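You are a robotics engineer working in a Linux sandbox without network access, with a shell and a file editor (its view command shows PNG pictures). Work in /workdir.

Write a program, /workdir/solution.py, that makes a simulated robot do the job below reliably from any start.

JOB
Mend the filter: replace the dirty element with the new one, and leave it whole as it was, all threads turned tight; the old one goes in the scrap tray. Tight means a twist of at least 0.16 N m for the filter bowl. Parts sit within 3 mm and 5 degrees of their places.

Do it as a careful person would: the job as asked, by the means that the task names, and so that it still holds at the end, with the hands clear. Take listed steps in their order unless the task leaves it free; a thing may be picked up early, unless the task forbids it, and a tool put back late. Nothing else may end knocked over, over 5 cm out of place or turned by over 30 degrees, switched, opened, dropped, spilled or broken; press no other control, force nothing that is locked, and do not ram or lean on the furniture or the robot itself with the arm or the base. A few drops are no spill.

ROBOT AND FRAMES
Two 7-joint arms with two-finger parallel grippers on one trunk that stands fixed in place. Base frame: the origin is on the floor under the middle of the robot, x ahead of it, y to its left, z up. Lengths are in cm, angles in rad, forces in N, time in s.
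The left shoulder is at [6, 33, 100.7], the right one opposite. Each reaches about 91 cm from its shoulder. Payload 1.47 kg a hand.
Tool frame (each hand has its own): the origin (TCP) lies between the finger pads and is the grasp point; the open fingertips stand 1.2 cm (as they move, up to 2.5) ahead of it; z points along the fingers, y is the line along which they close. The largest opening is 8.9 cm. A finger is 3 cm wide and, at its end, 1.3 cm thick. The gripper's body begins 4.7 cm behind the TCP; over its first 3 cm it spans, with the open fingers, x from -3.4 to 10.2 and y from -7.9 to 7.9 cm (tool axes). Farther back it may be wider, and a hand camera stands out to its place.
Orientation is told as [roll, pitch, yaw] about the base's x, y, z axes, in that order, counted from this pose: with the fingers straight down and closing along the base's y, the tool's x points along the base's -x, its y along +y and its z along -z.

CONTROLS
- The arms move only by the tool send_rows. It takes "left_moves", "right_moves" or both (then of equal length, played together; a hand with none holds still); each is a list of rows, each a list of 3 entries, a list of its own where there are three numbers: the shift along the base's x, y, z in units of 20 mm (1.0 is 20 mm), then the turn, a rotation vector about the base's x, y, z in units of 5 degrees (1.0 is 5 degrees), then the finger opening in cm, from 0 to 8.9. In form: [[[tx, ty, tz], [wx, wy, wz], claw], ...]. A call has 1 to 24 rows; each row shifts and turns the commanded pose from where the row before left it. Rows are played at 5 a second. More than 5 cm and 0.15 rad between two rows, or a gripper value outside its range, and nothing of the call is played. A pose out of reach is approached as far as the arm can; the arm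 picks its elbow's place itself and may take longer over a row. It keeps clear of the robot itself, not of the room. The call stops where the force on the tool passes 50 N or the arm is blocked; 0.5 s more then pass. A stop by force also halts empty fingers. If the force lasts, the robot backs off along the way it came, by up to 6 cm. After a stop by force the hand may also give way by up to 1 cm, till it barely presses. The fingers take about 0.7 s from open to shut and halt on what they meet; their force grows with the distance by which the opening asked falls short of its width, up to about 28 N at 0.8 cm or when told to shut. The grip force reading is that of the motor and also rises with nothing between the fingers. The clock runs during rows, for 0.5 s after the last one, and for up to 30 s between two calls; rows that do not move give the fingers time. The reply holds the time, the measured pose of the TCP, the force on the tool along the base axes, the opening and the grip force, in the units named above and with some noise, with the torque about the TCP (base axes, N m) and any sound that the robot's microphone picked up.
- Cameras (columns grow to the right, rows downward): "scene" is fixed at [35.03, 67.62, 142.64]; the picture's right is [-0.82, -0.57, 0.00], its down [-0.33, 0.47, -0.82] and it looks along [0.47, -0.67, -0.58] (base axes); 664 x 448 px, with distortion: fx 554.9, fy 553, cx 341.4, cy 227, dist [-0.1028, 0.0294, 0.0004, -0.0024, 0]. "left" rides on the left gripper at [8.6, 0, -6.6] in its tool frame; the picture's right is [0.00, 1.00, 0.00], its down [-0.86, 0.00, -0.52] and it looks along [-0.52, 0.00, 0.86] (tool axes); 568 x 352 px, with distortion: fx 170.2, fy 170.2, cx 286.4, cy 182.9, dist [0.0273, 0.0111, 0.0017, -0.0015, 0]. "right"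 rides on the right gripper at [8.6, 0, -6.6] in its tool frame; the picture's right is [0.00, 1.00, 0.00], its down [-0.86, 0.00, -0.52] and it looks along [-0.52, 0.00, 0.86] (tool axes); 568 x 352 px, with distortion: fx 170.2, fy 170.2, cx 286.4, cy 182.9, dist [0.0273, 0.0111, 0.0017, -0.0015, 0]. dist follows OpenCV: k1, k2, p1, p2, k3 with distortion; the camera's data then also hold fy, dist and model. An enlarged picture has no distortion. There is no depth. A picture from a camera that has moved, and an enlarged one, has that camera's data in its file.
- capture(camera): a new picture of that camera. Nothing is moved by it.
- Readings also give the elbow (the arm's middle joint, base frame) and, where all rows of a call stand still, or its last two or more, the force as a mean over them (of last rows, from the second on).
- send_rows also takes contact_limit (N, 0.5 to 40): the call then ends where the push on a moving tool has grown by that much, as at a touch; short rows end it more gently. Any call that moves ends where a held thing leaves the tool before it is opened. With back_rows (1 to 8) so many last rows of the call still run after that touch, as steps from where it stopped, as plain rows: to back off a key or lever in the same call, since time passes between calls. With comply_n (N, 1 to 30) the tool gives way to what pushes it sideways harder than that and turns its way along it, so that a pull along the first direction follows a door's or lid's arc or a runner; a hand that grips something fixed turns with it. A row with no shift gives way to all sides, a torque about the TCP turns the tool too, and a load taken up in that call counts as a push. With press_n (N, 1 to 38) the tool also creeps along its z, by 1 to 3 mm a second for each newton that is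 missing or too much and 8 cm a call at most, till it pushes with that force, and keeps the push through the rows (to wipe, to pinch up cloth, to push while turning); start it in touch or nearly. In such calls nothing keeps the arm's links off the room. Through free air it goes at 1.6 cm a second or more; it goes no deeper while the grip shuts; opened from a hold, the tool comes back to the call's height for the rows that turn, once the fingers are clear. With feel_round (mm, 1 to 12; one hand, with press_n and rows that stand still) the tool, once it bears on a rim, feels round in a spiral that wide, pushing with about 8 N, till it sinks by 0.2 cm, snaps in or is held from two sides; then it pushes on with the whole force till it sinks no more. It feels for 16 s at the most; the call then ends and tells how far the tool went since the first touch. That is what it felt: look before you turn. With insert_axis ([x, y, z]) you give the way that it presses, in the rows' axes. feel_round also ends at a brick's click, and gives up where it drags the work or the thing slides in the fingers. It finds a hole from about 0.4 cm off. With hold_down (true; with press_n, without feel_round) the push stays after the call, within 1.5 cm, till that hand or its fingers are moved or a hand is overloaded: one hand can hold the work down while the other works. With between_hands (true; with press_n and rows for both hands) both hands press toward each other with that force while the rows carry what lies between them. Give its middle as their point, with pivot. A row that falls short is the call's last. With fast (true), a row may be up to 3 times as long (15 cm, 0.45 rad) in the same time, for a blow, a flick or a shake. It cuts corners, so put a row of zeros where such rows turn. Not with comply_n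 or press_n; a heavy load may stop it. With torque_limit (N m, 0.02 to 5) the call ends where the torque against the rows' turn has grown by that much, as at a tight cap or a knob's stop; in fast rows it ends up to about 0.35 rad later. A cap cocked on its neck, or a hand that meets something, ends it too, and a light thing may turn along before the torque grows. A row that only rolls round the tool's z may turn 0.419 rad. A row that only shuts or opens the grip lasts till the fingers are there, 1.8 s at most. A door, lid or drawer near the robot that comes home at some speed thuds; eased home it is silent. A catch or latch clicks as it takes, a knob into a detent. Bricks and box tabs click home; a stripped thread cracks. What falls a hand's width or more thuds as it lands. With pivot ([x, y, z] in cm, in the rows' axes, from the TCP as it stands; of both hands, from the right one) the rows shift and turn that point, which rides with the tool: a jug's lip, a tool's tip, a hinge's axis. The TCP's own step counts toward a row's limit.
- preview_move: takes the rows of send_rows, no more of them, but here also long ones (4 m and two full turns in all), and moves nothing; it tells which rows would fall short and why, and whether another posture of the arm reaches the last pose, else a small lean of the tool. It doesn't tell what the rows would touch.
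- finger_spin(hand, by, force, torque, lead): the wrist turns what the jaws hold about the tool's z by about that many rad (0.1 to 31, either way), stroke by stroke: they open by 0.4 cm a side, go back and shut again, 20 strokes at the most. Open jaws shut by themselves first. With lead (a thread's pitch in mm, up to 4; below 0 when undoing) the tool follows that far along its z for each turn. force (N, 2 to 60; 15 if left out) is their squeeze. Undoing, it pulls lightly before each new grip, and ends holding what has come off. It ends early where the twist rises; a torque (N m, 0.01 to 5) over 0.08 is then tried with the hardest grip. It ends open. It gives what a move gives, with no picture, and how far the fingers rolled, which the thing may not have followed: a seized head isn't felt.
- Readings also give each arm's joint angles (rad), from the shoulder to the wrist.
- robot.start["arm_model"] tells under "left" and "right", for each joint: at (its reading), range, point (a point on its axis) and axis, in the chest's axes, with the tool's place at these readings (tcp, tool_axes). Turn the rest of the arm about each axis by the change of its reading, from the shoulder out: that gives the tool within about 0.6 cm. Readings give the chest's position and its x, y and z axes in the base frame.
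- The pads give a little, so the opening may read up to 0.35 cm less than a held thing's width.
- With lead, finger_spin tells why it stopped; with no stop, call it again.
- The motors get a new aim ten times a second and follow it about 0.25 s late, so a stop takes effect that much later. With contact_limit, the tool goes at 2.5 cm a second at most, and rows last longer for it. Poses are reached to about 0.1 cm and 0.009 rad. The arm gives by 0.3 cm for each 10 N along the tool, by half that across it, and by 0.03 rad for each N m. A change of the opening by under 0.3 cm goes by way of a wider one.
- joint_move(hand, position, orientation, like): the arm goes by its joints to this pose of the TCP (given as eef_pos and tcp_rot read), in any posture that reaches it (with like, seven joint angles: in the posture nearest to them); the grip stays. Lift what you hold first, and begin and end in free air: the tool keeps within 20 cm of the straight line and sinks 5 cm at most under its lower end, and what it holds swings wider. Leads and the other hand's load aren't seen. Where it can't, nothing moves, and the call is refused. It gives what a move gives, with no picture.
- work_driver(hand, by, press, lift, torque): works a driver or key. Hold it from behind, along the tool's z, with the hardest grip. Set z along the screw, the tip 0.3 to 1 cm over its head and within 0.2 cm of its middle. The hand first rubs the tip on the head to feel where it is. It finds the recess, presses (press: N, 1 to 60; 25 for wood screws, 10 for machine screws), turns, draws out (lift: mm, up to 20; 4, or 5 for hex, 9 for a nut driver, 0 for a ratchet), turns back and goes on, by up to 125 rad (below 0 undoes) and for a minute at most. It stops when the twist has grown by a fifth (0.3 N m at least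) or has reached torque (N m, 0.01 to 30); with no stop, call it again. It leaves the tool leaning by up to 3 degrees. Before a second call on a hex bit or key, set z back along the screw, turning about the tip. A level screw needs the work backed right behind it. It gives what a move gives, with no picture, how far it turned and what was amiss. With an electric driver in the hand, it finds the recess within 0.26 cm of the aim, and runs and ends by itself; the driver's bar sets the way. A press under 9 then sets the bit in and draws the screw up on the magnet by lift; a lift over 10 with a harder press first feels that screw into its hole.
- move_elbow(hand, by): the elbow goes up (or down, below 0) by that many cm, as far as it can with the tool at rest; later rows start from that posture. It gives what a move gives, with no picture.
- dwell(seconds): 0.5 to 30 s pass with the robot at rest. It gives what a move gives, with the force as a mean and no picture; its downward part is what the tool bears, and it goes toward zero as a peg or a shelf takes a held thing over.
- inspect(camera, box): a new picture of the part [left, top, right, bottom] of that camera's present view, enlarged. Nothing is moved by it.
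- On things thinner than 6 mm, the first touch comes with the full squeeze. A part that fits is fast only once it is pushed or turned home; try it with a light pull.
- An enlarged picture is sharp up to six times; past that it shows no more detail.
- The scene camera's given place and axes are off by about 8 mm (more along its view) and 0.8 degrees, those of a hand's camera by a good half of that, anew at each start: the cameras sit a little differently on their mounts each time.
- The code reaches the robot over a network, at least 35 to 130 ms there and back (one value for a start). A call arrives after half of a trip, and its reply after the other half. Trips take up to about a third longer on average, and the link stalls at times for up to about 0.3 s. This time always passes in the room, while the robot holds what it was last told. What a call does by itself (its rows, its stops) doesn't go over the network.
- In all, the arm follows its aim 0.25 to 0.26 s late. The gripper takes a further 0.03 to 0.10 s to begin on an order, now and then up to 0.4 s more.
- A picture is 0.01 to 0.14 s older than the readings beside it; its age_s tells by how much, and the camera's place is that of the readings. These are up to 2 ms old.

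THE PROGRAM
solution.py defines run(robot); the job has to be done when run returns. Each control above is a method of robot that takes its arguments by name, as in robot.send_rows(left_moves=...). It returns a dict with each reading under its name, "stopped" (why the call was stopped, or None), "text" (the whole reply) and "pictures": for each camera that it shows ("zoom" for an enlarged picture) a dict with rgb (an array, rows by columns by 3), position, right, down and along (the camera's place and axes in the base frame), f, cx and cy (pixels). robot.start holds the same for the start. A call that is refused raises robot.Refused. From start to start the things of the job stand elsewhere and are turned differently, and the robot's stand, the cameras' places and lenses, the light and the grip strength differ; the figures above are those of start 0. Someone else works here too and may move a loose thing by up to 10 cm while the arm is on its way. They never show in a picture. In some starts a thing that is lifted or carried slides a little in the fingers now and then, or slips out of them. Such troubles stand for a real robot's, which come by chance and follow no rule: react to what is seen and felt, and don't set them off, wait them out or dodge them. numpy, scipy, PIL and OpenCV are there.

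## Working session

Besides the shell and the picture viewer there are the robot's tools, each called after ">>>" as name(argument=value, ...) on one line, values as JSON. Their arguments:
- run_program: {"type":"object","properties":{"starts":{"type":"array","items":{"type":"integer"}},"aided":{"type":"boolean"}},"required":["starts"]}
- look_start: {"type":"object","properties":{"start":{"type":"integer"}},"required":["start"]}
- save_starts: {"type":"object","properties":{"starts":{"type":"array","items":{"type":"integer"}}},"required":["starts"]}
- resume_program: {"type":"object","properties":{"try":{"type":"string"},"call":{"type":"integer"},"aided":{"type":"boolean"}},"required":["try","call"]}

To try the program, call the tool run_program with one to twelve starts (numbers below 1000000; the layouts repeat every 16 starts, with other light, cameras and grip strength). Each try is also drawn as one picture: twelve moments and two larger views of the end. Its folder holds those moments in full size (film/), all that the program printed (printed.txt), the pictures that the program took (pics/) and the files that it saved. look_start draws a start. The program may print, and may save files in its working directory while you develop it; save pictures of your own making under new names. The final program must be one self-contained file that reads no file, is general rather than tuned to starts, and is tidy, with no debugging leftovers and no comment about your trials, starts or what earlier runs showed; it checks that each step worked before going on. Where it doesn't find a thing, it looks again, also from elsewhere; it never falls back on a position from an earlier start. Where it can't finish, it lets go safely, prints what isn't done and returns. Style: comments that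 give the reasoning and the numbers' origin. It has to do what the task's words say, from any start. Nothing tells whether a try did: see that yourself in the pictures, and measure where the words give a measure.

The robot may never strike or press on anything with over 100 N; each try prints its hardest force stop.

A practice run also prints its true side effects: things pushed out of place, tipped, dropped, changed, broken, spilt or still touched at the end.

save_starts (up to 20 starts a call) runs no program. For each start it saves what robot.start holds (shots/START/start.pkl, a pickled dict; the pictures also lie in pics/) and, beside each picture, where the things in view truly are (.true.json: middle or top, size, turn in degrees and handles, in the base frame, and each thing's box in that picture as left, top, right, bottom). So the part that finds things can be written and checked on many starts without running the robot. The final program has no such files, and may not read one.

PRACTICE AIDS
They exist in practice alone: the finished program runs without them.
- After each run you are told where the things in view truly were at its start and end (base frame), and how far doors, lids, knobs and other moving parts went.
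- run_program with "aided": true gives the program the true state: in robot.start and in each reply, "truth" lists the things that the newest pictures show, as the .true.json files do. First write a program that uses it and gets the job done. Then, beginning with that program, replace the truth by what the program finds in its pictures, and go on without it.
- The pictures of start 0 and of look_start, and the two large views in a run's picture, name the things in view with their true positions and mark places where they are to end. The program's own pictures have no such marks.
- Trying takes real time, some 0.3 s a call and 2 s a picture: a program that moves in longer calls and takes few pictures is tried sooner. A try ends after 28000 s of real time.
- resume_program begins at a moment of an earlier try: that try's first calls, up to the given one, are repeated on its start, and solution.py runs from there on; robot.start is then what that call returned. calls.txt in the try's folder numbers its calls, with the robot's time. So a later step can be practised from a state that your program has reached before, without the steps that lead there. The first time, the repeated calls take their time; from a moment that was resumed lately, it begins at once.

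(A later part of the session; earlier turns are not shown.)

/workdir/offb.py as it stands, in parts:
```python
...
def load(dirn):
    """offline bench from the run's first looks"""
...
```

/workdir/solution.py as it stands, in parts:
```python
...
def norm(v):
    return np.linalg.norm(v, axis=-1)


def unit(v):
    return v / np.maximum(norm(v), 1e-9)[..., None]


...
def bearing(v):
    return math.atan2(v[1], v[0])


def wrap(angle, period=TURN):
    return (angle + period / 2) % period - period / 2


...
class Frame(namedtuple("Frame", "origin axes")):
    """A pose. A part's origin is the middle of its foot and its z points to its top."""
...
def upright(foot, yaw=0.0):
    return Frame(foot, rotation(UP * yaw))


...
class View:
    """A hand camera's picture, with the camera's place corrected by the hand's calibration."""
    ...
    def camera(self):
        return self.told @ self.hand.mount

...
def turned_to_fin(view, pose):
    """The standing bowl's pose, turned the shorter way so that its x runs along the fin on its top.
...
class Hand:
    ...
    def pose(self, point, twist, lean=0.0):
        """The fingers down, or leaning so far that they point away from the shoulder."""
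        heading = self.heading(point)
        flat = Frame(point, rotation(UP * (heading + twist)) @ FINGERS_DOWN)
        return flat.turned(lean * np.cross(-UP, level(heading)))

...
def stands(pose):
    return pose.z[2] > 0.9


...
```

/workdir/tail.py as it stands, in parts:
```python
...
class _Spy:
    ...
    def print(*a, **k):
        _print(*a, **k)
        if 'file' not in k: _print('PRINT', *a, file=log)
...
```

```bash
cd /workdir && ls -d runs/039* | head -20; for d in runs/039*; do echo == $d; grep -E "FIT.*bowl" $d/log.txt | awk '{print $3, $5, $(NF-1), $NF}' | tr '\n' ';' | cut -c1-900; echo; done
```

```text
runs/039_start32
runs/039_start33
runs/039_start34
runs/039_start35
runs/039_start38
runs/039_start39
runs/039_start40
runs/039_start43
runs/039_start44
runs/039_start45
runs/039_start46
runs/039_start47
== runs/039_start32
spot left (0, -90.0);spot left (0, -90.0);spot left (0, -90.0);spot left (0, -90.0);spot left (0, -90.0);calibrate left -0.01, -0.24]);spot right (0, -90.0);spot right (0, -90.0);spot right (0, -90.0);spot right (0, -90.0);calibrate right 0.17, -0.53]);check_load left (0, -30.0);spot left (0, -30.0);spot left (0, -30.0);spot left (0, -30.0);check_load left (0, -100.0);spot left (0, -100.0);spot left (0, -93.0);

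== runs/039_start33
spot left (0, -90.0);spot left (0, -90.0);spot left (0, -90.0);spot left (0, -90.0);spot left (0, -90.0);calibrate left -0.5, 0.28]);spot right (0, -90.0);spot right (0, -90.0);spot right (0, -90.0);spot right (0, -90.0);calibrate right 0.08, -0.59]);check_load left (1, -42.0);spot left (0, -42.0);spot left (0, -42.0);spot left (0, -42.0);check_load left (0, -96.0);spot left (0, -96.0);spot left (0, -88.0);

== runs/039_start34
spot left (0, -90.0);spot left (0, -90.0);spot left (0, -90.0);spot left (0, -90.0);spot left (0, -90.0);calibrate left -0.65, -0.66]);spot right (0, -90.0);spot right (0, -90.0);spot right (0, -90.0);spot right (0, -90.0);calibrate right -0.02, -0.22]);check_load left (0, -30.0);spot left (0, -30.0);spot left (0, -30.0);spot left (0, -30.0);check_load left (0, -97.0);spot left (0, -97.0);spot left (0, -91.0);

== runs/039_start35
spot left (0, -90.0);spot left (0, -90.0);spot left (0, -90.0);spot left (0, -90.0);spot left (0, -90.0);calibrate left 0.51, 0.47]);spot right (0, -90.0);spot right (0, -90.0);spot right (0, -90.0);spot right (0, -90.0);calibrate right 0.38, 0.3]);check_load left (0, -45.0);spot left (0, -45.0);spot left (0, -45.0);spot left (0, -45.0);check_load left (0, -95.0);spot left (0, -95.0);spot left (0, -88.0);

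== runs/039_start38
spot left (0, -90.0);spot left (0, -90.0);spot left (0, -90.0);spot left (0, -90.0);spot left (0, -90.0);calibrate left 0.04, 0.23]);spot right (0, -90.0);spot right (0, -90.0);spot right (0, -90.0);spot right (0, -90.0);calibrate right -0.26, 0.27]);check_load left (0, -45.0);spot left (0, -45.0);spot left (0, -45.0);spot left (0, -45.0);check_load left (0, -95.0);spot left (0, -94.0);spot left (0, -86.0);

== runs/039_start39
spot right (0, -90.0);spot left (0, -90.0);spot left (0, -90.0);spot left (0, -90.0);spot left (0, -90.0);calibrate left 0.13, 0.42]);spot right (0, -90.0);spot right (0, -90.0);spot right (0, -90.0);spot right (0, -90.0);calibrate right -0.05, -0.84]);check_load left (0, -45.0);spot left (0, -45.0);spot left (0, -45.0);spot left (0, -45.0);check_load left (0, -100.0);spot left (0, -101.0);spot left (0, -97.0);

== runs/039_start40
spot left (0, -90.0);spot left (0, -90.0);spot left (0, -90.0);spot left (0, -90.0);spot left (0, -90.0);calibrate left 0.3, -0.0]);spot right (0, -90.0);spot right (0, -90.0);spot right (0, -90.0);spot right (0, -90.0);calibrate right 0.1, -0.49]);check_load left (0, -44.0);spot left (0, -44.0);spot left (0, -44.0);spot left (0, -44.0);check_load left (0, -96.0);spot left (0, -96.0);spot left (0, -90.0);

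== runs/039_start43
spot right (0, -90.0);spot right (0, -90.0);spot right (0, -90.0);spot right (0, -90.0);spot right (0, -90.0);calibrate right -0.33, 0.34]);spot left (0, -90.0);spot left (0, -90.0);spot left (0, -90.0);spot left (0, -90.0);calibrate left 0.06, 0.06]);check_load right (0, -44.0);spot right (0, -44.0);spot right (0, -37.0);spot right (0, -37.0);spot right (0, -37.0);spot right (0, -37.0);check_load right (0, -96.0);spot right (0, -96.0);spot right (0, -88.0);

== runs/039_start44
spot left (0, -90.0);spot left (0, -90.0);spot left (0, -90.0);spot left (0, -90.0);spot left (0, -90.0);calibrate left -0.08, -0.29]);spot right (0, -90.0);spot right (0, -90.0);spot right (0, -90.0);spot right (0, -90.0);calibrate right 0.33, 0.18]);check_load left (1, -42.0);spot left (0, -42.0);spot left (0, -42.0);spot left (0, -42.0);check_load left (0, -96.0);spot left (0, -96.0);spot left (0, -90.0);

== runs/039_start45
spot left (0, -90.0);spot left (0, -90.0);spot left (0, -90.0);spot left (0, -90.0);spot left (0, -90.0);calibrate left 0.1, -0.33]);spot right (0, -90.0);spot right (0, -90.0);spot right (0, -90.0);spot right (0, -90.0);calibrate right 0.11, -0.12]);check_load left (0, -44.0);spot left (0, -43.0);spot left (0, -43.0);spot left (0, -43.0);check_load left (0, -96.0);spot left (0, -96.0);spot left (0, -90.0);

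== runs/039_start46
spot left (0, -90.0);spot left (0, -90.0);spot left (0, -90.0);spot left (0, -90.0);spot left (0, -90.0);calibrate left 0.01, -0.27]);spot right (0, -90.0);spot right (0, -90.0);spot right (0, -90.0);spot right (0, -90.0);calibrate right 0.25, -0.16]);check_load left (1, -30.0);spot left (0, -30.0);spot left (0, -30.0);spot left (0, -30.0);check_load left (0, -95.0);spot left (0, -96.0);spot left (0, -96.0);

== runs/039_start47
spot left (0, -90.0);spot right (0, -90.0);spot right (0, -90.0);spot right (0, -90.0);spot right (0, -90.0);calibrate right -0.21, -0.67]);spot left (0, -90.0);spot left (0, -90.0);spot left (0, -90.0);spot left (0, -90.0);calibrate left -0.09, -0.22]);check_load right (1, -31.0);spot right (0, -31.0);spot left (0, -31.0);spot left (0, -31.0);check_load left (2, -95.0);spot left (0, -95.0);spot right (0, -87.0);
```

```bash
cd /workdir && d=$(ls -d runs/039* | head -1); grep -n "done: fit the new" $d/log.txt; sed -n '/done: fit the new/,$p' $d/log.txt | cut -c1-260
```

```text
121:PRINT done: fit the new element
PRINT done: fit the new element
   FIT 47 spot new element left share 0.97 [68.5, 3.9, 82.04] tilt 0.0 err [0.0, -0.1, 0.04] (0, 80.0) 
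164 238.2 l take/grip/set_fingers 3 [68.46, 4.04, 88.17] [-0.002, 0.002, -3.138] F [-0.4, 0.5, 0.2] Tz -0.02 w 7.18 q [0.529, 0.148, 1.297, 0.377]  
165 239.6 l grip/travel/move 4 [60.32, 14.8, 88.24] [0.002, 0.007, 3.133] F [-0.5, 0.5, -0.6] Tz 0.02 w 7.18 q [0.518, 0.112, 0.981, 0.241]  
166 240.3 l grip/travel/move 1 [60.43, 14.8, 86.21] [0.0, 0.005, 3.14] F [0.4, 1.1, 0.7] Tz 0.02 w 7.18 q [0.515, 0.119, 0.939, 0.244]  
   FIT 49 spot bowl left share 0.85 [60.53, 14.77, 78.54] tilt 0.0 err [0.03, -0.13, 0.04] (0, -30.0) 
170 242.5 l grip/travel/move 1 [60.4, 14.81, 86.19] [0.0, 0.004, 3.14] F [0.0, -0.9, -0.6] Tz 0.01 w 7.18 q [0.515, 0.119, 0.939, 0.244]  
171 243.3 l grip/travel/move 1 [60.4, 14.8, 86.18] [0.0, 0.004, 3.14] F [0.7, -0.2, 0.6] Tz -0.01 w 7.18 q [0.515, 0.119, 0.939, 0.244]  
172 246.8 l take/grip/probe 15 [60.45, 14.78, 79.12] [0.0, 0.004, 3.14] F [-0.6, 0.7, 0.0] Tz 0.0 w 7.18 q [0.496, 0.148, 0.784, 0.227]  
   FIT 51 spot bowl left share 0.85 [60.55, 14.8, 78.56] tilt 0.0 err [0.05, -0.1, 0.06] (0, -30.0) 
176 249.5 l grip/grip/set_fingers 3 [60.45, 14.78, 79.12] [0.0, 0.004, 3.142] F [-1.5, 0.4, 0.0] Tz -0.02 w 5.17 q [0.497, 0.148, 0.784, 0.227]  
177 250.8 l take/grip/probe 4 [60.47, 14.77, 81.12] [0.0, 0.004, 3.14] F [-0.2, -0.1, -0.5] Tz -0.02 w 5.17 q [0.499, 0.138, 0.827, 0.234]  
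178 255.1 l hover/travel/move 17 [68.38, 3.99, 92.25] [0.0, 0.017, 2.007] F [1.0, -0.4, -0.7] Tz 0.01 w 5.11 q [0.422, -0.005, 1.372, -0.698]  
   FIT 53 check_load bowl left share 0.78 [68.45, 3.92, 90.93] tilt 0.9 err [-0.05, 0.02, -0.07] (0, -100.0) 
      INHAND true [0.11, -0.03, 1.0] was [0.09, 0.0, 0.56] tool tilt 0.7
182 257.1 l carry/put/move 1 [68.36, 3.97, 92.51] [-0.009, 0.003, 2.0] F [-0.5, -0.4, -0.5] Tz 0.03 w 5.11 q [0.429, -0.017, 1.393, -0.7]  
183 260.3 l carry/put/probe 13 [68.39, 3.99, 86.25] [-0.009, 0.003, 2.0] F [0.3, -0.3, -0.3] Tz 0.0 w 5.11 q [0.45, 0.019, 1.223, -0.714]  
184 262.6 l carry/put/probe 17 [68.46, 4.07, 84.61] [-0.005, 0.005, 2.0] F [1.4, 2.8, 1.1] Tz 0.0 w 5.16 q [0.447, 0.021, 1.19, -0.716] STOP stopped in row 9 (left hand): the force on the tool changed by as much as was asked; the commanded pose now li 
185 264.0 l put/let_go/set_fingers 3 [68.37, 3.96, 84.58] [-0.005, 0.005, 2.0] F [-0.2, 0.1, 0.9] Tz -0.04 w 7.16 q [0.449, 0.019, 1.189, -0.714]  
186 265.1 l put/let_go/move 2 [68.36, 3.95, 91.3] [-0.006, 0.006, 2.002] F [0.3, -0.7, -0.5] Tz -0.02 w 7.16 q [0.445, 0.014, 1.358, -0.71]  
   FIT 55 spot bowl left share 0.92 [68.47, 3.91, 83.52] tilt 0.4 err [-0.03, -0.09, -0.08] (0, -100.0) 
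190 271.7 l grip_bowl/travel/move 23 [68.39, 3.65, 91.22] [0.0, -0.003, -1.072] F [-0.5, -0.7, -0.2] Tz -0.01 w 7.16 q [0.653, 0.387, 1.41, 2.365]  
191 272.4 l grip_bowl/travel/move 1 [68.4, 3.68, 91.2] [0.0, -0.004, -1.074] F [-0.2, 0.1, 0.9] Tz 0.06 w 7.16 q [0.653, 0.386, 1.41, 2.361]  
192 273.6 l wind/grip_bowl/set_fingers 3 [68.4, 3.68, 91.21] [0.0, -0.004, -1.075] F [0.8, -0.4, 0.1] Tz 0.0 w 7.16 q [0.653, 0.386, 1.41, 2.361]  
193 277.1 l wind/grip_bowl/probe 15 [68.35, 3.76, 84.15] [-0.002, -0.004, -1.075] F [0.1, -0.5, -0.8] Tz 0.01 w 7.16 q [0.702, 0.447, 1.244, 2.318]  
194 278.3 l wind/grip_bowl/creep_to 3 [68.5, 3.87, 84.04] [0.0, -0.004, -1.075] F [0.0, 0.3, -0.4] Tz -0.01 w 7.16 q [0.698, 0.447, 1.244, 2.316]  
195 279.8 l grip_bowl/grip/set_fingers 3 [68.54, 3.9, 84.07] [0.0, -0.003, -1.073] F [0.8, -0.2, -0.4] Tz -0.02 w 5.12 q [0.696, 0.447, 1.244, 2.316]  
196 284.0 l screw_on/wind/roll 18 [68.61, 4.01, 83.92] [0.0, -0.005, 0.208] F [1.2, 2.7, -1.0] Tz 0.04 w 5.12 q [0.241, -0.323, 1.215, -2.363]  
197 285.3 l wind/grip_bowl/set_fingers 3 [68.55, 3.86, 83.9] [0.0, -0.005, 0.208] F [0.3, 0.4, -1.5] Tz -0.01 w 6.58 q [0.243, -0.323, 1.215, -2.36]  
198 288.7 l wind/grip_bowl/roll 14 [68.51, 3.9, 83.89] [-0.004, 0.002, -1.066] F [-0.5, -0.3, -0.7] Tz 0.01 w 6.58 q [0.679, 0.417, 1.244, 2.337]  
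199 289.4 l grip_bowl/creep_to/move 1 [68.39, 3.69, 84.0] [-0.004, 0.002, -1.072] F [-0.3, -0.2, 0.1] Tz -0.05 w 6.58 q [0.682, 0.415, 1.246, 2.335]  
200 290.6 l wind/grip_bowl/creep_to 3 [68.5, 3.9, 83.92] [-0.004, 0.002, -1.072] F [-0.6, -0.4, -0.8] Tz -0.03 w 6.58 q [0.677, 0.415, 1.246, 2.332]  
201 292.1 l grip_bowl/grip/set_fingers 3 [68.52, 3.91, 83.94] [-0.002, 0.0, -1.072] F [0.3, -0.4, -0.6] Tz -0.01 w 5.13 q [0.679, 0.414, 1.244, 2.332]  
202 296.3 l screw_on/wind/roll 18 [68.58, 4.02, 83.79] [-0.002, 0.0, 0.202] F [0.8, 2.6, 2.6] Tz 0.01 w 5.13 q [0.239, -0.318, 1.218, -2.37]  
203 297.6 l wind/grip_bowl/set_fingers 3 [68.54, 3.91, 83.71] [-0.002, 0.0, 0.202] F [0.7, -0.8, 0.9] Tz 0.0 w 6.57 q [0.241, -0.318, 1.215, -2.368]  
204 301.0 l wind/grip_bowl/roll 14 [68.5, 3.88, 83.75] [0.002, -0.002, -1.07] F [-0.6, 0.9, -0.2] Tz 0.04 w 6.57 q [0.689, 0.426, 1.232, 2.327]  
205 301.7 l grip_bowl/creep_to/move 1 [68.39, 3.68, 83.81] [0.002, -0.002, -1.077] F [0.2, 0.5, 0.3] Tz -0.02 w 6.57 q [0.693, 0.422, 1.232, 2.327]  
206 302.9 l wind/grip_bowl/creep_to 3 [68.49, 3.97, 83.8] [0.002, -0.002, -1.077] F [-0.3, -0.2, 0.3] Tz -0.05 w 6.57 q [0.688, 0.422, 1.232, 2.321]  
207 304.2 l grip_bowl/grip/set_fingers 3 [68.52, 3.99, 83.82] [0.001, -0.002, -1.075] F [0.3, -0.2, 1.1] Tz -0.01 w 5.23 q [0.688, 0.422, 1.234, 2.323]  
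208 308.4 l screw_on/wind/roll 18 [68.54, 4.01, 83.66] [0.002, -0.002, 0.204] F [1.7, 1.7, -0.3] Tz 0.0 w 5.23 q [0.246, -0.312, 1.213, -2.37]  
209 309.7 l wind/grip_bowl/set_fingers 3 [68.51, 3.96, 83.64] [0.002, -0.002, 0.204] F [0.0, -0.5, 0.3] Tz -0.01 w 6.56 q [0.248, -0.311, 1.211, -2.368]  
210 313.1 l wind/grip_bowl/roll 14 [68.46, 4.0, 83.58] [-0.004, -0.004, -1.07] F [0.0, -0.9, 0.3] Tz 0.0 w 6.56 q [0.691, 0.438, 1.234, 2.321]  
211 313.9 l grip_bowl/creep_to/move 1 [68.36, 3.74, 83.65] [-0.003, -0.003, -1.075] F [0.5, 0.8, -0.5] Tz 0.01 w 6.56 q [0.695, 0.436, 1.234, 2.321]  
212 315.0 l wind/grip_bowl/creep_to 3 [68.53, 3.91, 83.58] [-0.003, -0.003, -1.075] F [0.5, 0.0, -0.3] Tz -0.01 w 6.56 q [0.688, 0.436, 1.236, 2.318]  
213 316.3 l grip_bowl/grip/set_fingers 3 [68.55, 3.93, 83.6] [-0.003, -0.003, -1.075] F [0.3, 1.0, 0.0] Tz -0.01 w 5.22 q [0.688, 0.436, 1.236, 2.318]  
214 319.4 l screw_on/wind/roll 12 [68.46, 4.06, 83.49] [-0.004, -0.003, 2.051] F [-3.6, 1.6, -0.4] Tz 0.01 w 5.22 q [0.421, -0.028, 1.185, -0.642]  
215 320.2 l screw_on/wind/roll 1 [68.47, 4.07, 83.49] [-0.003, -0.004, 1.953] F [-2.9, 2.0, 0.6] Tz 0.0 w 5.22 q [0.412, -0.044, 1.183, -0.735]  
216 321.0 l screw_on/wind/roll 1 [68.48, 4.07, 83.48] [-0.004, -0.004, 1.85] F [-2.8, 3.8, 0.5] Tz 0.02 w 5.22 q [0.401, -0.059, 1.183, -0.829]  
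217 321.7 l screw_on/wind/roll 1 [68.49, 4.07, 83.48] [-0.003, -0.003, 1.752] F [-3.1, 3.3, 0.6] Tz 0.08 w 5.22 q [0.391, -0.075, 1.183, -0.922]  
218 322.5 l screw_on/wind/roll 1 [68.5, 4.07, 83.48] [-0.003, -0.003, 1.656] F [-1.7, 4.1, -0.2] Tz 0.15 w 5.22 q [0.382, -0.091, 1.183, -1.011]  
219 323.2 l screw_on/wind/roll 1 [68.5, 4.07, 83.48] [-0.003, -0.004, 1.616] F [-3.6, 3.2, 0.5] Tz 0.17 w 5.22 q [0.379, -0.096, 1.183, -1.049]  
220 324.0 l screw_on/wind/roll 1 [68.5, 4.07, 83.47] [-0.004, -0.004, 1.58] F [-2.2, 3.0, 0.8] Tz 0.22 w 5.22 q [0.374, -0.101, 1.183, -1.084]  
221 324.8 l screw_on/wind/roll 1 [68.51, 4.07, 83.47] [-0.003, -0.004, 1.543] F [-3.8, 3.1, 0.5] Tz 0.23 w 5.22 q [0.37, -0.108, 1.183, -1.117]  
222 325.5 l screw_on/wind/roll 1 [68.51, 4.07, 83.47] [-0.002, -0.003, 1.501] F [-2.6, 3.7, 0.5] Tz 0.23 w 5.22 q [0.367, -0.113, 1.183, -1.155]  
223 327.3 l screw_on/let_go/set_fingers 3 [68.51, 4.07, 83.47] [-0.003, -0.003, 1.501] F [-0.2, 0.2, -0.5] Tz 0.02 w 7.2 q [0.367, -0.113, 1.182, -1.157]  
224 328.2 l screw_on/let_go/move 2 [68.46, 3.98, 90.45] [-0.002, -0.003, 1.492] F [-0.4, -0.6, -1.1] Tz 0.02 w 7.2 q [0.372, -0.11, 1.356, -1.169]  
   FIT 57 spot bowl left share 0.92 [68.49, 3.99, 82.82] tilt 0.7 err [-0.01, -0.01, -0.18] (0, -93.0) 
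PRINT the bowl's last steps took 0.21 N m
PRINT done: screw the bowl on tight
228 331.0 l park/travel/move 4 [68.53, 3.9, 105.63] [-0.14, 0.049, 1.49] F [-0.7, -0.1, -0.5] Tz -0.02 w 7.2 q [0.384, -0.112, 1.539, -1.178]  
229 334.3 l park/travel/move 10 [42.02, 32.75, 105.67] [0.0, 0.0, 1.932] F [0.0, 0.5, 0.5] Tz -0.03 w 7.2 q [0.038, -0.01, 1.367, -1.192]  
230 337.5 l withdraw/park/unfold 0 [41.99, 33.03, 105.7] [0.0, 0.0, 0.403] F [-1.1, 0.2, 0.8] Tz 0.0 w 7.2 q [0.182, -0.059, 1.368, -2.681]  
```

```bash
cd /workdir && cat > finstat.py <<'EOF'
import sys, glob, pickle, math, numpy as np, importlib.util
spec = importlib.util.spec_from_file_location('S', sys.argv[1]); S = importlib.util.module_from_spec(spec); spec.loader.exec_module(S)
class H: pass
def mk(d):
    h = H(); h.tool = S.Frame(*d['tool']); h.width = d['w']; h.mount = S.Frame(*d['mount'])
    return S.View(d['pic'], h)
rows = []
for pat in sys.argv[2:]:
  for dn in sorted(glob.glob(pat)):
    try: D = pickle.load(open(dn + '/data.pkl', 'rb'))
    except Exception: continue
    out = []
    for i, d in enumerate(D):
        if d['who'] == 'spot' and d['shape'] == 'bowl' and d['truth'] and d['share'] > 0.5 and d['truth']['tilt'] < 3:
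            v = mk(d); pose = S.Frame(*d['pose'])
            if not S.stands(pose): continue
            top = pose.origin + S.UP * 8.6
            el = S.unit(v.camera.origin - top)[2]
            if el < 0.6: out.append('  -  '); continue
            p = S.turned_to_fin(v, S.upright(pose.origin, math.radians(d['truth']['yaw'])))
            e = math.degrees(S.wrap(p.yaw - math.radians(d['truth']['yaw']), math.pi))
            rel = math.degrees(S.wrap(S.bearing(v.camera.origin - top) - math.radians(d['truth']['yaw']), math.pi))
            rows.append((e, el, rel, S.norm(v.camera.origin - top), dn, i))
            out.append('%5.1f' % e)
    print(dn[5:], ' '.join(out))
pickle.dump(rows, open('finrows.pkl', 'wb'))
E = np.array([r[:4] for r in rows]); print(len(E), 'rms', np.sqrt(np.mean(E[:, 0] ** 2)), 'p90', np.percentile(abs(E[:, 0]), [50, 90, 99]))
EOF
python3 finstat.py solution.py 'runs/039*' 'runs/041*' 'runs/038*'
```

```text
039_start32   0.0   -     0.0   0.0   0.0   -     0.0   0.0   0.0  -0.5  -0.5   -    -0.5   0.0
039_start33   0.0   -     0.0   0.0   0.0   -     0.0   0.0   0.0   0.0   0.0   -     0.0  -0.5
039_start34   0.0   -     0.0   0.0   0.0   -     0.0   0.0   0.0  -0.5   1.0   -     0.5   0.5
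039_start35   0.0   -     0.0   0.0   0.5   -    -0.5  -0.5  -0.5   0.0  -0.5   -     0.0   0.5
039_start38   0.0   -     0.0   0.0   0.5   -     0.0   0.5   0.0   0.0   0.5   -     0.0  -0.5
039_start39   0.0   -     0.0   0.5   0.0   -     0.5   0.0   0.5  -1.0  -0.5   -    -0.5   0.5
039_start40  -0.5   -    -0.5  -0.5  -0.5   -     0.5   0.0   0.0  -1.0  -0.5   -    -1.0  -0.5
039_start43  -0.5   -     0.0  -0.5  -0.5   -    -0.5  -0.5  -0.5   0.0   -     0.0   -     0.0   0.0
039_start44   0.0   -    -0.5   0.0  -0.5   -     0.0  -0.5  -0.5   0.0   0.5   -    -0.5  -0.5
039_start45   0.0   -     0.0   0.0   0.0   -     0.0   0.0   0.0  -0.5   0.5   -     0.5  -0.5
039_start46   0.5   -     0.5   0.5   0.5   -     0.5   0.5   0.0   0.0   0.0   -     0.5   0.0
039_start47   0.0   -     0.0   0.0   0.0   -     0.0   0.0   0.0   0.0   0.5   -     0.0   0.0
041_start17   0.0   -     0.0   0.0   0.0   -     0.5   0.5   0.5  -0.5  -0.5   -     -     -     0.0   -     0.0  -0.0
041_start19   0.0   -     0.0   0.0   0.0   -     0.0  -0.5   0.0   0.0   0.5   -     0.0   0.0   -     0.0  -0.5
041_start22   0.0   -     0.0   0.0   0.0   -     0.0  -0.5  -0.5   0.0   0.5   -     -     0.0   -     0.0   0.5
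041_start25   0.5   -     0.0   0.0   0.0   -     0.5   0.5   0.5  -0.5   0.5   -     0.0   0.5   -     1.0  -0.5
041_start26   0.0   -     0.0   0.0   0.0   -     0.5   0.5   0.5   0.0   0.5   -     -     0.0   -     0.5   0.0
041_start30   0.0   -     0.0   0.0   0.0   -     0.0   0.0   0.0   -     0.0   -     -     0.5   0.0   -    -0.5   0.0
041_start32   0.0   -     0.0   0.0   0.0   -     0.0   0.0   0.0   0.0   0.0   -     -     0.5   -     0.0  -0.5
041_start34   0.0   -     0.0   0.0   0.0   -     0.0   0.0   0.0   0.0   0.5   -     -    -0.5   -    -0.5  -0.5
041_start42   0.0   -    -0.5   0.0   0.0   -     0.0   0.0   0.0  -0.5   0.0   -     -     0.0   -     0.0  -1.0
041_start44   0.0   -    -0.5   0.0  -0.5   -    -0.5  -0.5  -0.5   0.0   0.0   -     -     0.5   -    -0.5   0.0
041_start46   0.5   -     0.5   0.5   0.5   -     0.5   0.5   0.5   0.5   0.5   -     -     1.0   -     0.5   1.0
041_start48   0.5   -     0.0   0.5   0.0   -     0.0   0.0   0.0   0.0   0.5   -     -     0.5   -     0.0   0.0
038_start16   0.5   -     0.0   0.5   0.0   -     0.5   0.0   0.5  -0.5  -0.5   -     0.5   0.5   -  
038_start17   0.0   -     0.0   0.0   0.0   -     1.0   0.5   1.0   0.5   0.5   -     -    -0.5   -     0.5   0.0
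038_start18   0.0   -     0.0   0.0  -0.5   -    -0.5  -0.5  -0.5  -1.0  -0.5   -     -    -1.0   -     0.0  -0.5
038_start19   0.0   -     0.0   0.0   0.0   -     0.0  -0.5   0.0  -0.5   0.0   -     0.0   0.0   -     0.0   0.5
038_start21   0.0   -     0.0   0.0   0.5   -     0.0   0.0   0.0   0.0   0.0   -     -     0.0   -     0.0   0.0   -    -0.5  -0.5   -     0.5   0.5
038_start22   0.0   -     0.0   0.0   0.5   -     0.0  -0.5  -0.5   0.5   1.0   -     0.5   0.5   -     0.0   0.5
038_start24   0.0   -     0.0   0.0   0.0   -    -0.5  -0.5  -0.5  -0.5   0.0   -     -    -0.5   -     0.0  -0.5
038_start28   0.5   -     0.5   0.5   0.5   -     0.0   0.0   0.0   0.0   1.0   -     -     1.0   -     1.5   0.5
038_start29   1.0   -     0.0   0.5   0.5   -    -0.5   0.0  -0.5  -0.5   0.5   -     -     2.0   -     0.5   0.0
038_start30   0.0   -     0.0   0.0   0.0   -     0.0   0.0   0.0   0.0   0.5   -     -     0.5   -     0.0  -0.5
038_start31   0.0   -     0.0   0.0   0.0   -     0.0   0.0   0.0   0.0   0.0   -     -     0.5   -     0.0   0.0
038_start37   0.0   -     0.0   0.0   0.0   -     0.5   0.5   0.5   0.0   0.5   -     -     0.0   -     0.0  -0.0
427 rms 0.3901599984057417 p90 [1.27222187e-14 5.00000000e-01 1.00000000e+00]
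```

```bash
cd /workdir && for d in runs/039* runs/041*; do echo "== $d  $(grep -E 'FIT.*spot bowl' $d/log.txt | tail -2 | awk '{print $NF}' | tr '\n' ' ')"; grep -E "screw_on/wind/roll" $d/log.txt | tail -n +4 | python3 -c "
import sys,re
L=[l for l in sys.stdin]
y=[float(re.search(r'\] \[[^,]*, [^,]*, ([^\]]*)\]',l).group(1)) for l in L]
t=[float(re.search(r'Tz (\S+)',l).group(1)) for l in L]
print(' '.join('%.2f:%.2f'%((y[0]-a)%6.283,b) for a,b in zip(y,t)))
"; done
```

```text
== runs/039_start32  -100.0) -93.0) 
0.00:0.01 0.10:0.00 0.20:0.02 0.30:0.08 0.40:0.15 0.44:0.17 0.47:0.22 0.51:0.23 0.55:0.23
== runs/039_start33  -96.0) -88.0) 
0.00:-0.04 0.10:0.06 0.20:0.03 0.29:0.09 0.40:0.18 0.43:0.18 0.48:0.22 0.51:0.23 0.55:0.29
== runs/039_start34  -97.0) -91.0) 
0.00:0.06 0.10:0.05 0.20:0.06 0.29:0.08 0.40:0.12 0.50:0.20 0.53:0.26 0.57:0.28
== runs/039_start35  -95.0) -88.0) 
0.00:0.02 0.10:0.03 0.20:0.04 0.30:0.04 0.39:0.11 0.50:0.16 0.54:0.24 0.57:0.20 0.61:0.25
== runs/039_start38  -94.0) -86.0) 
0.00:0.03 0.10:0.04 0.20:0.00 0.30:0.11 0.39:0.13 0.43:0.20 0.47:0.21 0.51:0.21 0.56:0.23
== runs/039_start39  -101.0) -97.0) 
0.00:0.04 0.10:-0.01 0.19:0.03 0.29:0.11 0.39:0.12 0.49:0.17 0.52:0.21 0.56:0.29 0.61:0.31
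== runs/039_start40  -96.0) -90.0) 
0.00:0.03 0.10:-0.01 0.20:0.04 0.29:0.08 0.39:0.13 0.43:0.14 0.47:0.18 0.51:0.19 0.55:0.26 0.59:0.30
== runs/039_start43  -96.0) -88.0) 
0.00:0.05 0.10:0.02 0.20:0.05 0.30:0.08 0.40:0.15 0.44:0.19 0.48:0.22 0.51:0.18 0.55:0.26
== runs/039_start44  -96.0) -90.0) 
0.00:0.04 0.10:0.04 0.20:0.01 0.30:0.10 0.40:0.15 0.44:0.20 0.48:0.20 0.52:0.22 0.55:0.21 0.60:0.31
== runs/039_start45  -96.0) -90.0) 
0.00:0.06 0.09:0.03 0.20:0.04 0.30:0.12 0.39:0.15 0.43:0.17 0.47:0.18 0.51:0.24 0.55:0.23 0.59:0.29
== runs/039_start46  -96.0) -96.0) 
0.00:-0.01 0.10:0.00 0.21:0.05 0.30:0.06 0.39:0.16 0.43:0.13 0.48:0.19 0.52:0.21 0.55:0.13 0.59:0.21 0.63:0.27 0.67:0.15 0.72:0.27
== runs/039_start47  -95.0) -87.0) 
0.00:0.03 0.09:0.04 0.19:0.03 0.29:0.04 0.39:0.19 0.43:0.15 0.47:0.24 0.51:0.21 0.54:0.26
== runs/041_start17  -97.0) -89.0) 
0.00:0.03 0.10:0.00 0.20:-0.01 0.30:0.09 0.39:0.15 0.43:0.14 0.47:0.22 0.51:0.23 0.55:0.29
== runs/041_start19  -95.0) -87.0) 
0.00:0.04 0.10:0.00 0.20:0.00 0.30:0.06 0.40:0.17 0.44:0.13 0.48:0.20 0.51:0.22 0.56:0.20 0.59:0.27
== runs/041_start22  -96.0) -88.0) 
0.00:0.05 0.10:-0.01 0.20:0.02 0.30:0.08 0.40:0.15 0.44:0.18 0.47:0.18 0.51:0.26 0.55:0.26
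== runs/041_start25  -98.0) -90.0) 
0.00:0.03 0.09:0.08 0.19:0.02 0.30:0.07 0.39:0.16 0.43:0.16 0.47:0.22 0.51:0.22 0.55:0.25
== runs/041_start26  -96.0) -90.0) 
0.00:0.04 0.10:0.01 0.20:0.02 0.30:0.06 0.39:0.10 0.49:0.20 0.53:0.19 0.57:0.22 0.62:0.28
== runs/041_start30  -96.0) -91.0) 
0.00:-0.03 0.10:-0.01 0.21:0.03 0.30:0.09 0.40:0.12 0.49:0.18 0.53:0.24 0.58:0.25 0.62:0.27
== runs/041_start32  -95.0) -90.0) 
0.00:0.03 0.10:0.04 0.20:0.02 0.30:0.11 0.40:0.09 0.50:0.20 0.53:0.20 0.57:0.26 0.61:0.27
== runs/041_start34  -95.0) -90.0) 
0.00:0.02 0.10:0.03 0.20:-0.02 0.29:0.08 0.39:0.11 0.49:0.19 0.52:0.21 0.57:0.28 0.61:0.25
== runs/041_start42  -98.0) -89.0) 
0.00:0.00 0.10:0.04 0.20:-0.01 0.30:0.12 0.39:0.14 0.43:0.18 0.47:0.21 0.51:0.23 0.55:0.23
== runs/041_start44  -96.0) -90.0) 
0.00:-0.01 0.10:0.03 0.19:-0.01 0.30:0.04 0.39:0.17 0.43:0.15 0.47:0.20 0.51:0.19 0.55:0.21 0.58:0.27
== runs/041_start46  84.0) 89.0) 
0.00:0.04 0.10:0.04 0.20:0.01 0.30:0.07 0.40:0.14 0.44:0.19 0.48:0.18 0.52:0.21 0.56:0.24 0.59:0.29
== runs/041_start48  -92.0) -86.0) 
0.00:0.02 0.10:0.05 0.20:0.03 0.30:0.08 0.40:0.14 0.44:0.15 0.48:0.15 0.51:0.16 0.55:0.23 0.59:0.23 0.63:0.28
```

```bash
cd /workdir && sed -n '/done: fit the new/,$p' runs/039_start46/log.txt | cut -c1-200 | sed -n '10,80p'; ls; cat ed.py; cat topple.py lay.py
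```

```text
   FIT 51 spot bowl left share 0.89 [61.29, -7.91, 78.61] tilt 0.0 err [-0.01, -0.01, 0.11] (0, -30.0) 
186 262.9 l grip/grip/set_fingers 3 [61.22, -7.76, 79.19] [0.0, -0.005, 2.359] F [0.4, 0.1, 0.0] Tz 0.0 w 5.15 q [0.799, 0.269, 1.115, -0.267]  
187 264.4 l take/grip/probe 4 [61.18, -7.76, 81.17] [0.0, -0.005, 2.359] F [-0.1, -0.4, -0.4] Tz -0.01 w 5.15 q [0.798, 0.26, 1.152, -0.262]  
188 267.0 l hover/travel/move 10 [61.21, -7.77, 81.24] [-0.004, -0.009, 1.021] F [0.1, 0.4, -0.8] Tz 0.03 w 5.15 q [0.682, 0.058, 1.121, -1.508]  
189 270.1 l hover/travel/move 12 [68.39, 4.44, 92.17] [0.0, -0.012, 1.22] F [0.2, 0.1, -1.0] Tz 0.02 w 5.15 q [0.48, 0.065, 1.396, -1.515]  
   FIT 53 check_load bowl left share 0.88 [68.25, 4.2, 91.7] tilt 0.6 err [-0.05, 0.0, 0.2] (0, -95.0) 
      INHAND true [0.24, -0.0, 0.7] was [0.16, -0.0, 0.58] tool tilt 0.7
193 272.1 l carry/put/move 1 [68.57, 4.44, 92.09] [0.0, -0.012, 1.22] F [-0.4, -0.1, 0.0] Tz -0.02 w 5.15 q [0.476, 0.065, 1.4, -1.517]  
194 275.2 l carry/put/probe 13 [68.42, 4.44, 85.83] [-0.002, -0.01, 1.22] F [-0.4, 0.1, 0.3] Tz -0.04 w 5.15 q [0.506, 0.101, 1.227, -1.534]  
195 276.4 l carry/put/creep_to 3 [68.66, 4.22, 85.6] [0.0, -0.012, 1.22] F [1.1, 0.3, -0.3] Tz 0.0 w 5.15 q [0.504, 0.101, 1.236, -1.531]  
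196 277.5 l carry/put/creep_to 3 [68.51, 4.21, 85.66] [0.0, -0.012, 1.22] F [-0.2, -0.2, -0.8] Tz 0.02 w 5.15 q [0.508, 0.101, 1.232, -1.531]  
197 279.7 l carry/put/probe 17 [68.56, 4.2, 84.3] [0.0, -0.01, 1.22] F [0.3, -0.7, 0.6] Tz -0.02 w 5.15 q [0.504, 0.101, 1.204, -1.532] STOP stopped in row 8 (left hand): the force on the tool changed
198 281.0 l put/let_go/set_fingers 3 [68.55, 4.31, 84.33] [0.0, -0.01, 1.22] F [-0.2, -0.2, 0.2] Tz -0.01 w 7.18 q [0.504, 0.101, 1.201, -1.534]  
199 281.9 l put/let_go/move 2 [68.41, 4.26, 91.46] [-0.002, -0.009, 1.22] F [0.6, 0.0, 0.5] Tz -0.01 w 7.18 q [0.492, 0.087, 1.377, -1.524]  
   FIT 55 spot bowl left share 0.85 [68.45, 4.08, 83.49] tilt 0.8 err [-0.05, 0.08, -0.11] (0, -96.0) 
203 288.8 l grip_bowl/travel/move 24 [68.5, 3.98, 91.42] [0.0, 0.005, -1.758] F [0.5, -0.6, -0.8] Tz 0.0 w 7.18 q [0.693, 0.482, 1.442, 1.644]  
204 290.3 l grip_bowl/travel/move 5 [68.58, 4.01, 91.5] [0.002, 0.003, -1.066] F [0.3, -0.3, 0.5] Tz -0.01 w 7.18 q [0.712, 0.548, 1.466, 2.316]  
205 291.1 l grip_bowl/travel/move 1 [68.57, 4.02, 91.07] [0.002, 0.003, -1.07] F [0.0, 0.6, -0.4] Tz 0.04 w 7.18 q [0.717, 0.548, 1.454, 2.311]  
206 292.2 l wind/grip_bowl/set_fingers 3 [68.58, 4.04, 91.1] [0.002, 0.003, -1.07] F [0.5, 0.4, -0.2] Tz -0.03 w 7.18 q [0.717, 0.548, 1.454, 2.311]  
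207 295.8 l wind/grip_bowl/probe 15 [68.51, 3.91, 84.04] [0.002, 0.003, -1.07] F [0.0, 0.0, -0.3] Tz -0.03 w 7.18 q [0.777, 0.607, 1.297, 2.265]  
208 296.9 l wind/grip_bowl/creep_to 3 [68.43, 4.1, 84.06] [0.002, 0.003, -1.07] F [-0.4, 0.6, 0.1] Tz -0.01 w 7.18 q [0.782, 0.606, 1.288, 2.26]  
209 298.4 l grip_bowl/grip/set_fingers 3 [68.45, 4.11, 84.07] [0.002, 0.003, -1.07] F [2.3, 0.5, -0.4] Tz 0.0 w 5.12 q [0.782, 0.606, 1.288, 2.26]  
210 302.6 l screw_on/wind/roll 18 [68.4, 3.95, 83.91] [0.002, 0.007, 0.21] F [-1.0, -0.8, 0.0] Tz 0.0 w 5.12 q [0.365, -0.112, 1.206, -2.449]  
211 303.9 l wind/grip_bowl/set_fingers 3 [68.51, 4.04, 84.12] [0.0, 0.004, 0.209] F [1.1, -0.6, 0.8] Tz -0.02 w 6.56 q [0.363, -0.112, 1.206, -2.45]  
212 307.4 l wind/grip_bowl/roll 14 [68.39, 4.11, 84.02] [0.0, 0.002, -1.065] F [0.2, -0.4, 0.2] Tz -0.01 w 6.56 q [0.777, 0.597, 1.285, 2.265]  
213 308.1 l grip_bowl/creep_to/move 1 [68.47, 3.96, 84.05] [0.0, 0.004, -1.072] F [-0.1, 0.0, 1.2] Tz -0.03 w 6.56 q [0.771, 0.595, 1.292, 2.265]  
214 309.3 l wind/grip_bowl/creep_to 3 [68.45, 4.09, 83.9] [0.0, 0.004, -1.072] F [0.3, 0.1, 0.3] Tz -0.01 w 6.56 q [0.771, 0.595, 1.286, 2.262]  
215 310.8 l grip_bowl/grip/set_fingers 3 [68.46, 4.09, 83.91] [0.0, 0.004, -1.072] F [-0.6, -0.5, 0.0] Tz 0.01 w 5.15 q [0.771, 0.595, 1.286, 2.262]  
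216 315.0 l screw_on/wind/roll 18 [68.42, 3.96, 83.74] [0.0, 0.003, 0.208] F [-2.6, 0.2, 1.8] Tz -0.05 w 5.15 q [0.349, -0.134, 1.196, -2.442]  
217 316.3 l wind/grip_bowl/set_fingers 3 [68.43, 4.02, 83.59] [0.0, 0.003, 0.208] F [0.6, 0.0, 0.2] Tz 0.03 w 6.57 q [0.347, -0.134, 1.192, -2.442]  
218 319.6 l wind/grip_bowl/roll 14 [68.46, 4.15, 83.54] [0.0, 0.002, -1.07] F [0.6, 0.6, 0.2] Tz -0.01 w 6.57 q [0.785, 0.621, 1.281, 2.253]  
219 320.4 l grip_bowl/creep_to/move 1 [68.44, 4.0, 83.7] [0.0, 0.002, -1.073] F [-0.2, 0.1, 0.2] Tz 0.01 w 6.57 q [0.782, 0.618, 1.288, 2.251]  
220 321.9 l grip_bowl/grip/set_fingers 3 [68.48, 4.03, 83.73] [0.0, 0.002, -1.073] F [0.1, -0.4, 0.4] Tz 0.03 w 5.2 q [0.782, 0.618, 1.288, 2.253]  
221 326.1 l screw_on/wind/roll 18 [68.48, 4.0, 83.57] [0.0, 0.002, 0.206] F [-1.4, 2.3, 0.8] Tz 0.01 w 5.2 q [0.37, -0.103, 1.192, -2.456]  
222 327.4 l wind/grip_bowl/set_fingers 3 [68.47, 3.84, 83.56] [0.0, 0.002, 0.206] F [0.1, 0.2, 0.1] Tz 0.03 w 6.58 q [0.372, -0.103, 1.196, -2.454]  
223 330.7 l wind/grip_bowl/roll 14 [68.56, 3.94, 83.57] [0.0, 0.004, -1.072] F [0.6, 1.2, -0.4] Tz 0.0 w 6.58 q [0.773, 0.607, 1.288, 2.26]  
224 331.9 l wind/grip_bowl/creep_to 3 [68.34, 4.05, 83.57] [0.0, 0.004, -1.077] F [0.0, 0.7, -0.6] Tz -0.02 w 6.58 q [0.78, 0.606, 1.281, 2.253]  
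225 333.4 l grip_bowl/grip/set_fingers 3 [68.45, 4.09, 83.6] [0.002, 0.004, -1.075] F [2.0, 1.6, -0.1] Tz -0.07 w 5.15 q [0.78, 0.606, 1.279, 2.253]  
226 336.4 l screw_on/wind/roll 12 [68.54, 3.92, 83.5] [0.0, 0.009, 2.061] F [9.0, -2.9, -0.1] Tz -0.01 w 5.15 q [0.543, 0.178, 1.178, -0.723]  
227 337.1 l screw_on/wind/roll 1 [68.53, 3.91, 83.5] [0.0, 0.009, 1.956] F [4.5, -3.1, -0.2] Tz 0.0 w 5.15 q [0.531, 0.161, 1.178, -0.82]  
228 337.8 l screw_on/wind/roll 1 [68.52, 3.91, 83.49] [0.0, 0.009, 1.855] F [3.5, -1.7, 1.0] Tz 0.05 w 5.15 q [0.52, 0.145, 1.178, -0.915]  
229 338.6 l screw_on/wind/roll 1 [68.51, 3.9, 83.49] [0.0, 0.009, 1.764] F [5.0, -1.6, -1.4] Tz 0.06 w 5.15 q [0.51, 0.129, 1.178, -1.0]  
230 339.3 l screw_on/wind/roll 1 [68.5, 3.9, 83.49] [0.0, 0.009, 1.668] F [2.4, -0.3, -0.3] Tz 0.16 w 5.15 q [0.499, 0.113, 1.18, -1.089]  
231 340.1 l screw_on/wind/roll 1 [68.49, 3.9, 83.49] [0.0, 0.009, 1.628] F [4.7, -2.8, 0.2] Tz 0.13 w 5.15 q [0.496, 0.106, 1.178, -1.126]  
232 341.0 l screw_on/wind/roll 1 [68.49, 3.89, 83.45] [0.0, 0.009, 1.585] F [6.5, -2.9, -0.7] Tz 0.19 w 5.15 q [0.49, 0.099, 1.176, -1.166]  
233 341.7 l screw_on/wind/roll 1 [68.49, 3.89, 83.45] [0.0, 0.008, 1.543] F [9.5, -3.6, 0.2] Tz 0.21 w 5.15 q [0.485, 0.093, 1.176, -1.206]  
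234 342.5 l screw_on/wind/roll 1 [68.49, 3.89, 83.44] [0.0, 0.009, 1.506] F [5.4, -2.9, 0.4] Tz 0.13 w 5.15 q [0.482, 0.087, 1.178, -1.239]  
235 343.2 l screw_on/wind/roll 1 [68.48, 3.89, 83.44] [0.0, 0.008, 1.47] F [5.0, -3.3, 0.6] Tz 0.21 w 5.15 q [0.478, 0.08, 1.178, -1.274]  
236 343.9 l screw_on/wind/roll 1 [68.48, 3.89, 83.44] [0.0, 0.011, 1.427] F [7.6, -4.0, -0.4] Tz 0.27 w 5.15 q [0.473, 0.073, 1.176, -1.312]  
237 344.7 l screw_on/wind/roll 1 [68.47, 3.89, 83.44] [0.0, 0.009, 1.389] F [7.9, -4.5, 0.4] Tz 0.15 w 5.15 q [0.469, 0.066, 1.178, -1.347]  
238 345.4 l screw_on/wind/roll 1 [68.47, 3.89, 83.44] [-0.002, 0.009, 1.345] F [9.5, -4.9, -0.4] Tz 0.27 w 5.15 q [0.466, 0.059, 1.176, -1.388]  
239 347.2 l screw_on/let_go/set_fingers 3 [68.47, 3.89, 83.44] [0.0, 0.009, 1.345] F [-0.1, 0.6, -0.8] Tz 0.04 w 7.18 q [0.464, 0.059, 1.18, -1.388]  
240 348.3 l screw_on/let_go/move 2 [68.46, 3.86, 90.54] [-0.003, 0.0, 1.337] F [-0.4, -0.8, 0.0] Tz 0.04 w 7.18 q [0.463, 0.042, 1.353, -1.384]  
   FIT 57 spot bowl left share 0.92 [68.41, 4.06, 82.96] tilt 0.5 err [-0.09, 0.06, -0.04] (0, -96.0) 
PRINT the bowl's last steps took 0.23 N m
PRINT done: screw the bowl on tight
244 351.1 l park/travel/move 4 [68.36, 3.93, 105.74] [-0.133, 0.028, 1.335] F [0.3, -0.2, 0.8] Tz -0.01 w 7.18 q [0.449, 0.03, 1.571, -1.377]  
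245 354.5 l park/travel/move 10 [42.12, 33.07, 105.56] [-0.002, 0.0, 1.772] F [0.5, -0.4, -0.1] Tz -0.01 w 7.18 q [0.276, -0.093, 1.365, -1.283]  
246 357.6 l withdraw/park/unfold 0 [41.95, 32.99, 105.68] [-0.003, 0.0, 0.403] F [0.3, 0.8, -0.7] Tz 0.01 w 7.18 q [0.161, -0.051, 1.368, -2.688]  
__pycache__
_all.py
after.sh
at.sh
build.sh
ctx.sh
data
dev.py
e1.py
e2.py
e3.py
e4.py
ed.py
fault.py
finrows.pkl
finstat.py
fpar.py
geo.py
geo_tail.py
lay.py
lg.sh
lib0.py
mont.py
offb.py
old
pics
rej.py
rows20.pkl
runs
shots
slips.py
solution.py
solution_028.py
solution_042.py
src
src_019
src_020
src_021
src_024
src_027
src_028
src_038
start0
sumr.py
t10.py
t11.py
t12.py
t13.py
t14.py
t15.py
t16.py
t17.py
t18.py
t19.py
t2.py
t20.py
t21.py
t22.py
t23.py
t24.py
t25.pkl
t25.py
t3.py
t4.py
t5.py
t6.py
t7.py
t8.py
t9.py
tail.py
topple.py
v
yaws.py
yaws2.py
def sub(f,*pairs):
    f='/workdir/'+f;s=open(f).read()
    for a,b in pairs:
        assert s.count(a)==1,(f,s.count(a),a)
        s=s.replace(a,b)
    open(f,'w').write(s)

# ======== development: lay the bowl on its side once it is off ========
_tbo = Job.take_bowl_off
def _topple(self):
    _tbo(self)
    if hasattr(self, 'toppled'): return
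    self.toppled = True
    rng = np.random.default_rng(int(self.active.robot.start['pictures']['scene']['rgb'].astype(np.int64).sum()) + 1)
    while not self.active.load: self.take(BOWL, self.bench.free_spot(BOWL))
    hand = self.active
    pose = hand.tool @ hand.load.pose
    pts = np.concatenate([hand_points(OPEN), part_points(*hand.load)])
    for _ in range(200):
        tw = rng.uniform(0.7, TURN - 0.7); sg = rng.choice([-1, 1])
        flat = hand.pose(hand.aim.origin, tw)
        tool = flat.turned(flat.axes[:, 1] * (1.15 - _ * 0.002) * sg, pose.origin).shifted(UP * 1.5)
        fall = unit((tool @ hand.load.pose).z * (1, 1, 0))
        if hand.reaches(tool) and self.bench.clearance([tool], pts, BOWL)[0] > 2.5 and self.bench.inland(np.array([pose.origin + fall * 8]))[0] > 4: break
    hand.move(flat.shifted(UP * 1.5)); hand.move(tool); hand.probe(-3, limit=3)
    self.bench.parts[BOWL] = hand.tool @ hand.load.pose
    hand.set_fingers(OPEN)
    hand.send([hand.aim] * 5)
    hand.move(hand.aim.shifted(-8 * hand.aim.z))
    self.lost = BOWL; self.tipped = True
    raise Upset('toppled toward %.0f' % math.degrees(bearing(fall)))
Job.take_bowl_off = _topple

# ======== development: after toppling, lay the bowl with its cap away from the robot ========
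_tbo2 = Job.take_bowl_off
def _lay(self):
    if hasattr(self, 'tipped') and not hasattr(self, 'laid'):
        rng = np.random.default_rng(int(self.active.robot.start['pictures']['scene']['rgb'].astype(np.int64).sum()) + 2)
        b = self.bench
        for _ in range(4):
            if self.active.load or on_end(b.parts[BOWL]): break
            pose = b.parts[BOWL]
            opts = [(b.costs(h, [t], BOWL, math.pi)[0], k, h, t) for h in self.hands for k, t in enumerate(b.grasps(BOWL, pose, 0.0, 4.5))]
            c, _, h, t = min(opts, key=lambda o: o[0])
            if c == np.inf: break
            self.grip(BOWL, h, t, pose)
        self.laid = True
        hand = self.active
        if hand.load:
            pts = np.concatenate([hand_points(7.2), part_points(*hand.load)])
            for i in range(3000):
                point = b.machine.origin * (1, 1, 0) + (rng.uniform(-15, 4), rng.uniform(-14, 22), b.height)
                tool = set_down(hand.aim, hand.load, point)
                ang = wrap(rng.uniform(-1, 1) * (0.9 + i / 1500) - bearing((tool @ hand.load.pose).z))
                tool = tool.turned(UP * ang, point)
                if hand.reaches(tool) and distance(tool.place(pts), b.obstacles(BOWL)).min() > 1.0 and not b.in_tray(point) and b.inland(point[None])[0] > 5: break
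            self.travel(hand, tool.shifted(UP * 2)); hand.probe(-3, step=0.25)
            self.let_go(hand); self.find(BOWL)
            print('laid', middle(BOWL, b.parts[BOWL]).round(1), round(math.degrees(bearing(b.parts[BOWL].z))))
    _tbo2(self)
Job.take_bowl_off = _lay
```

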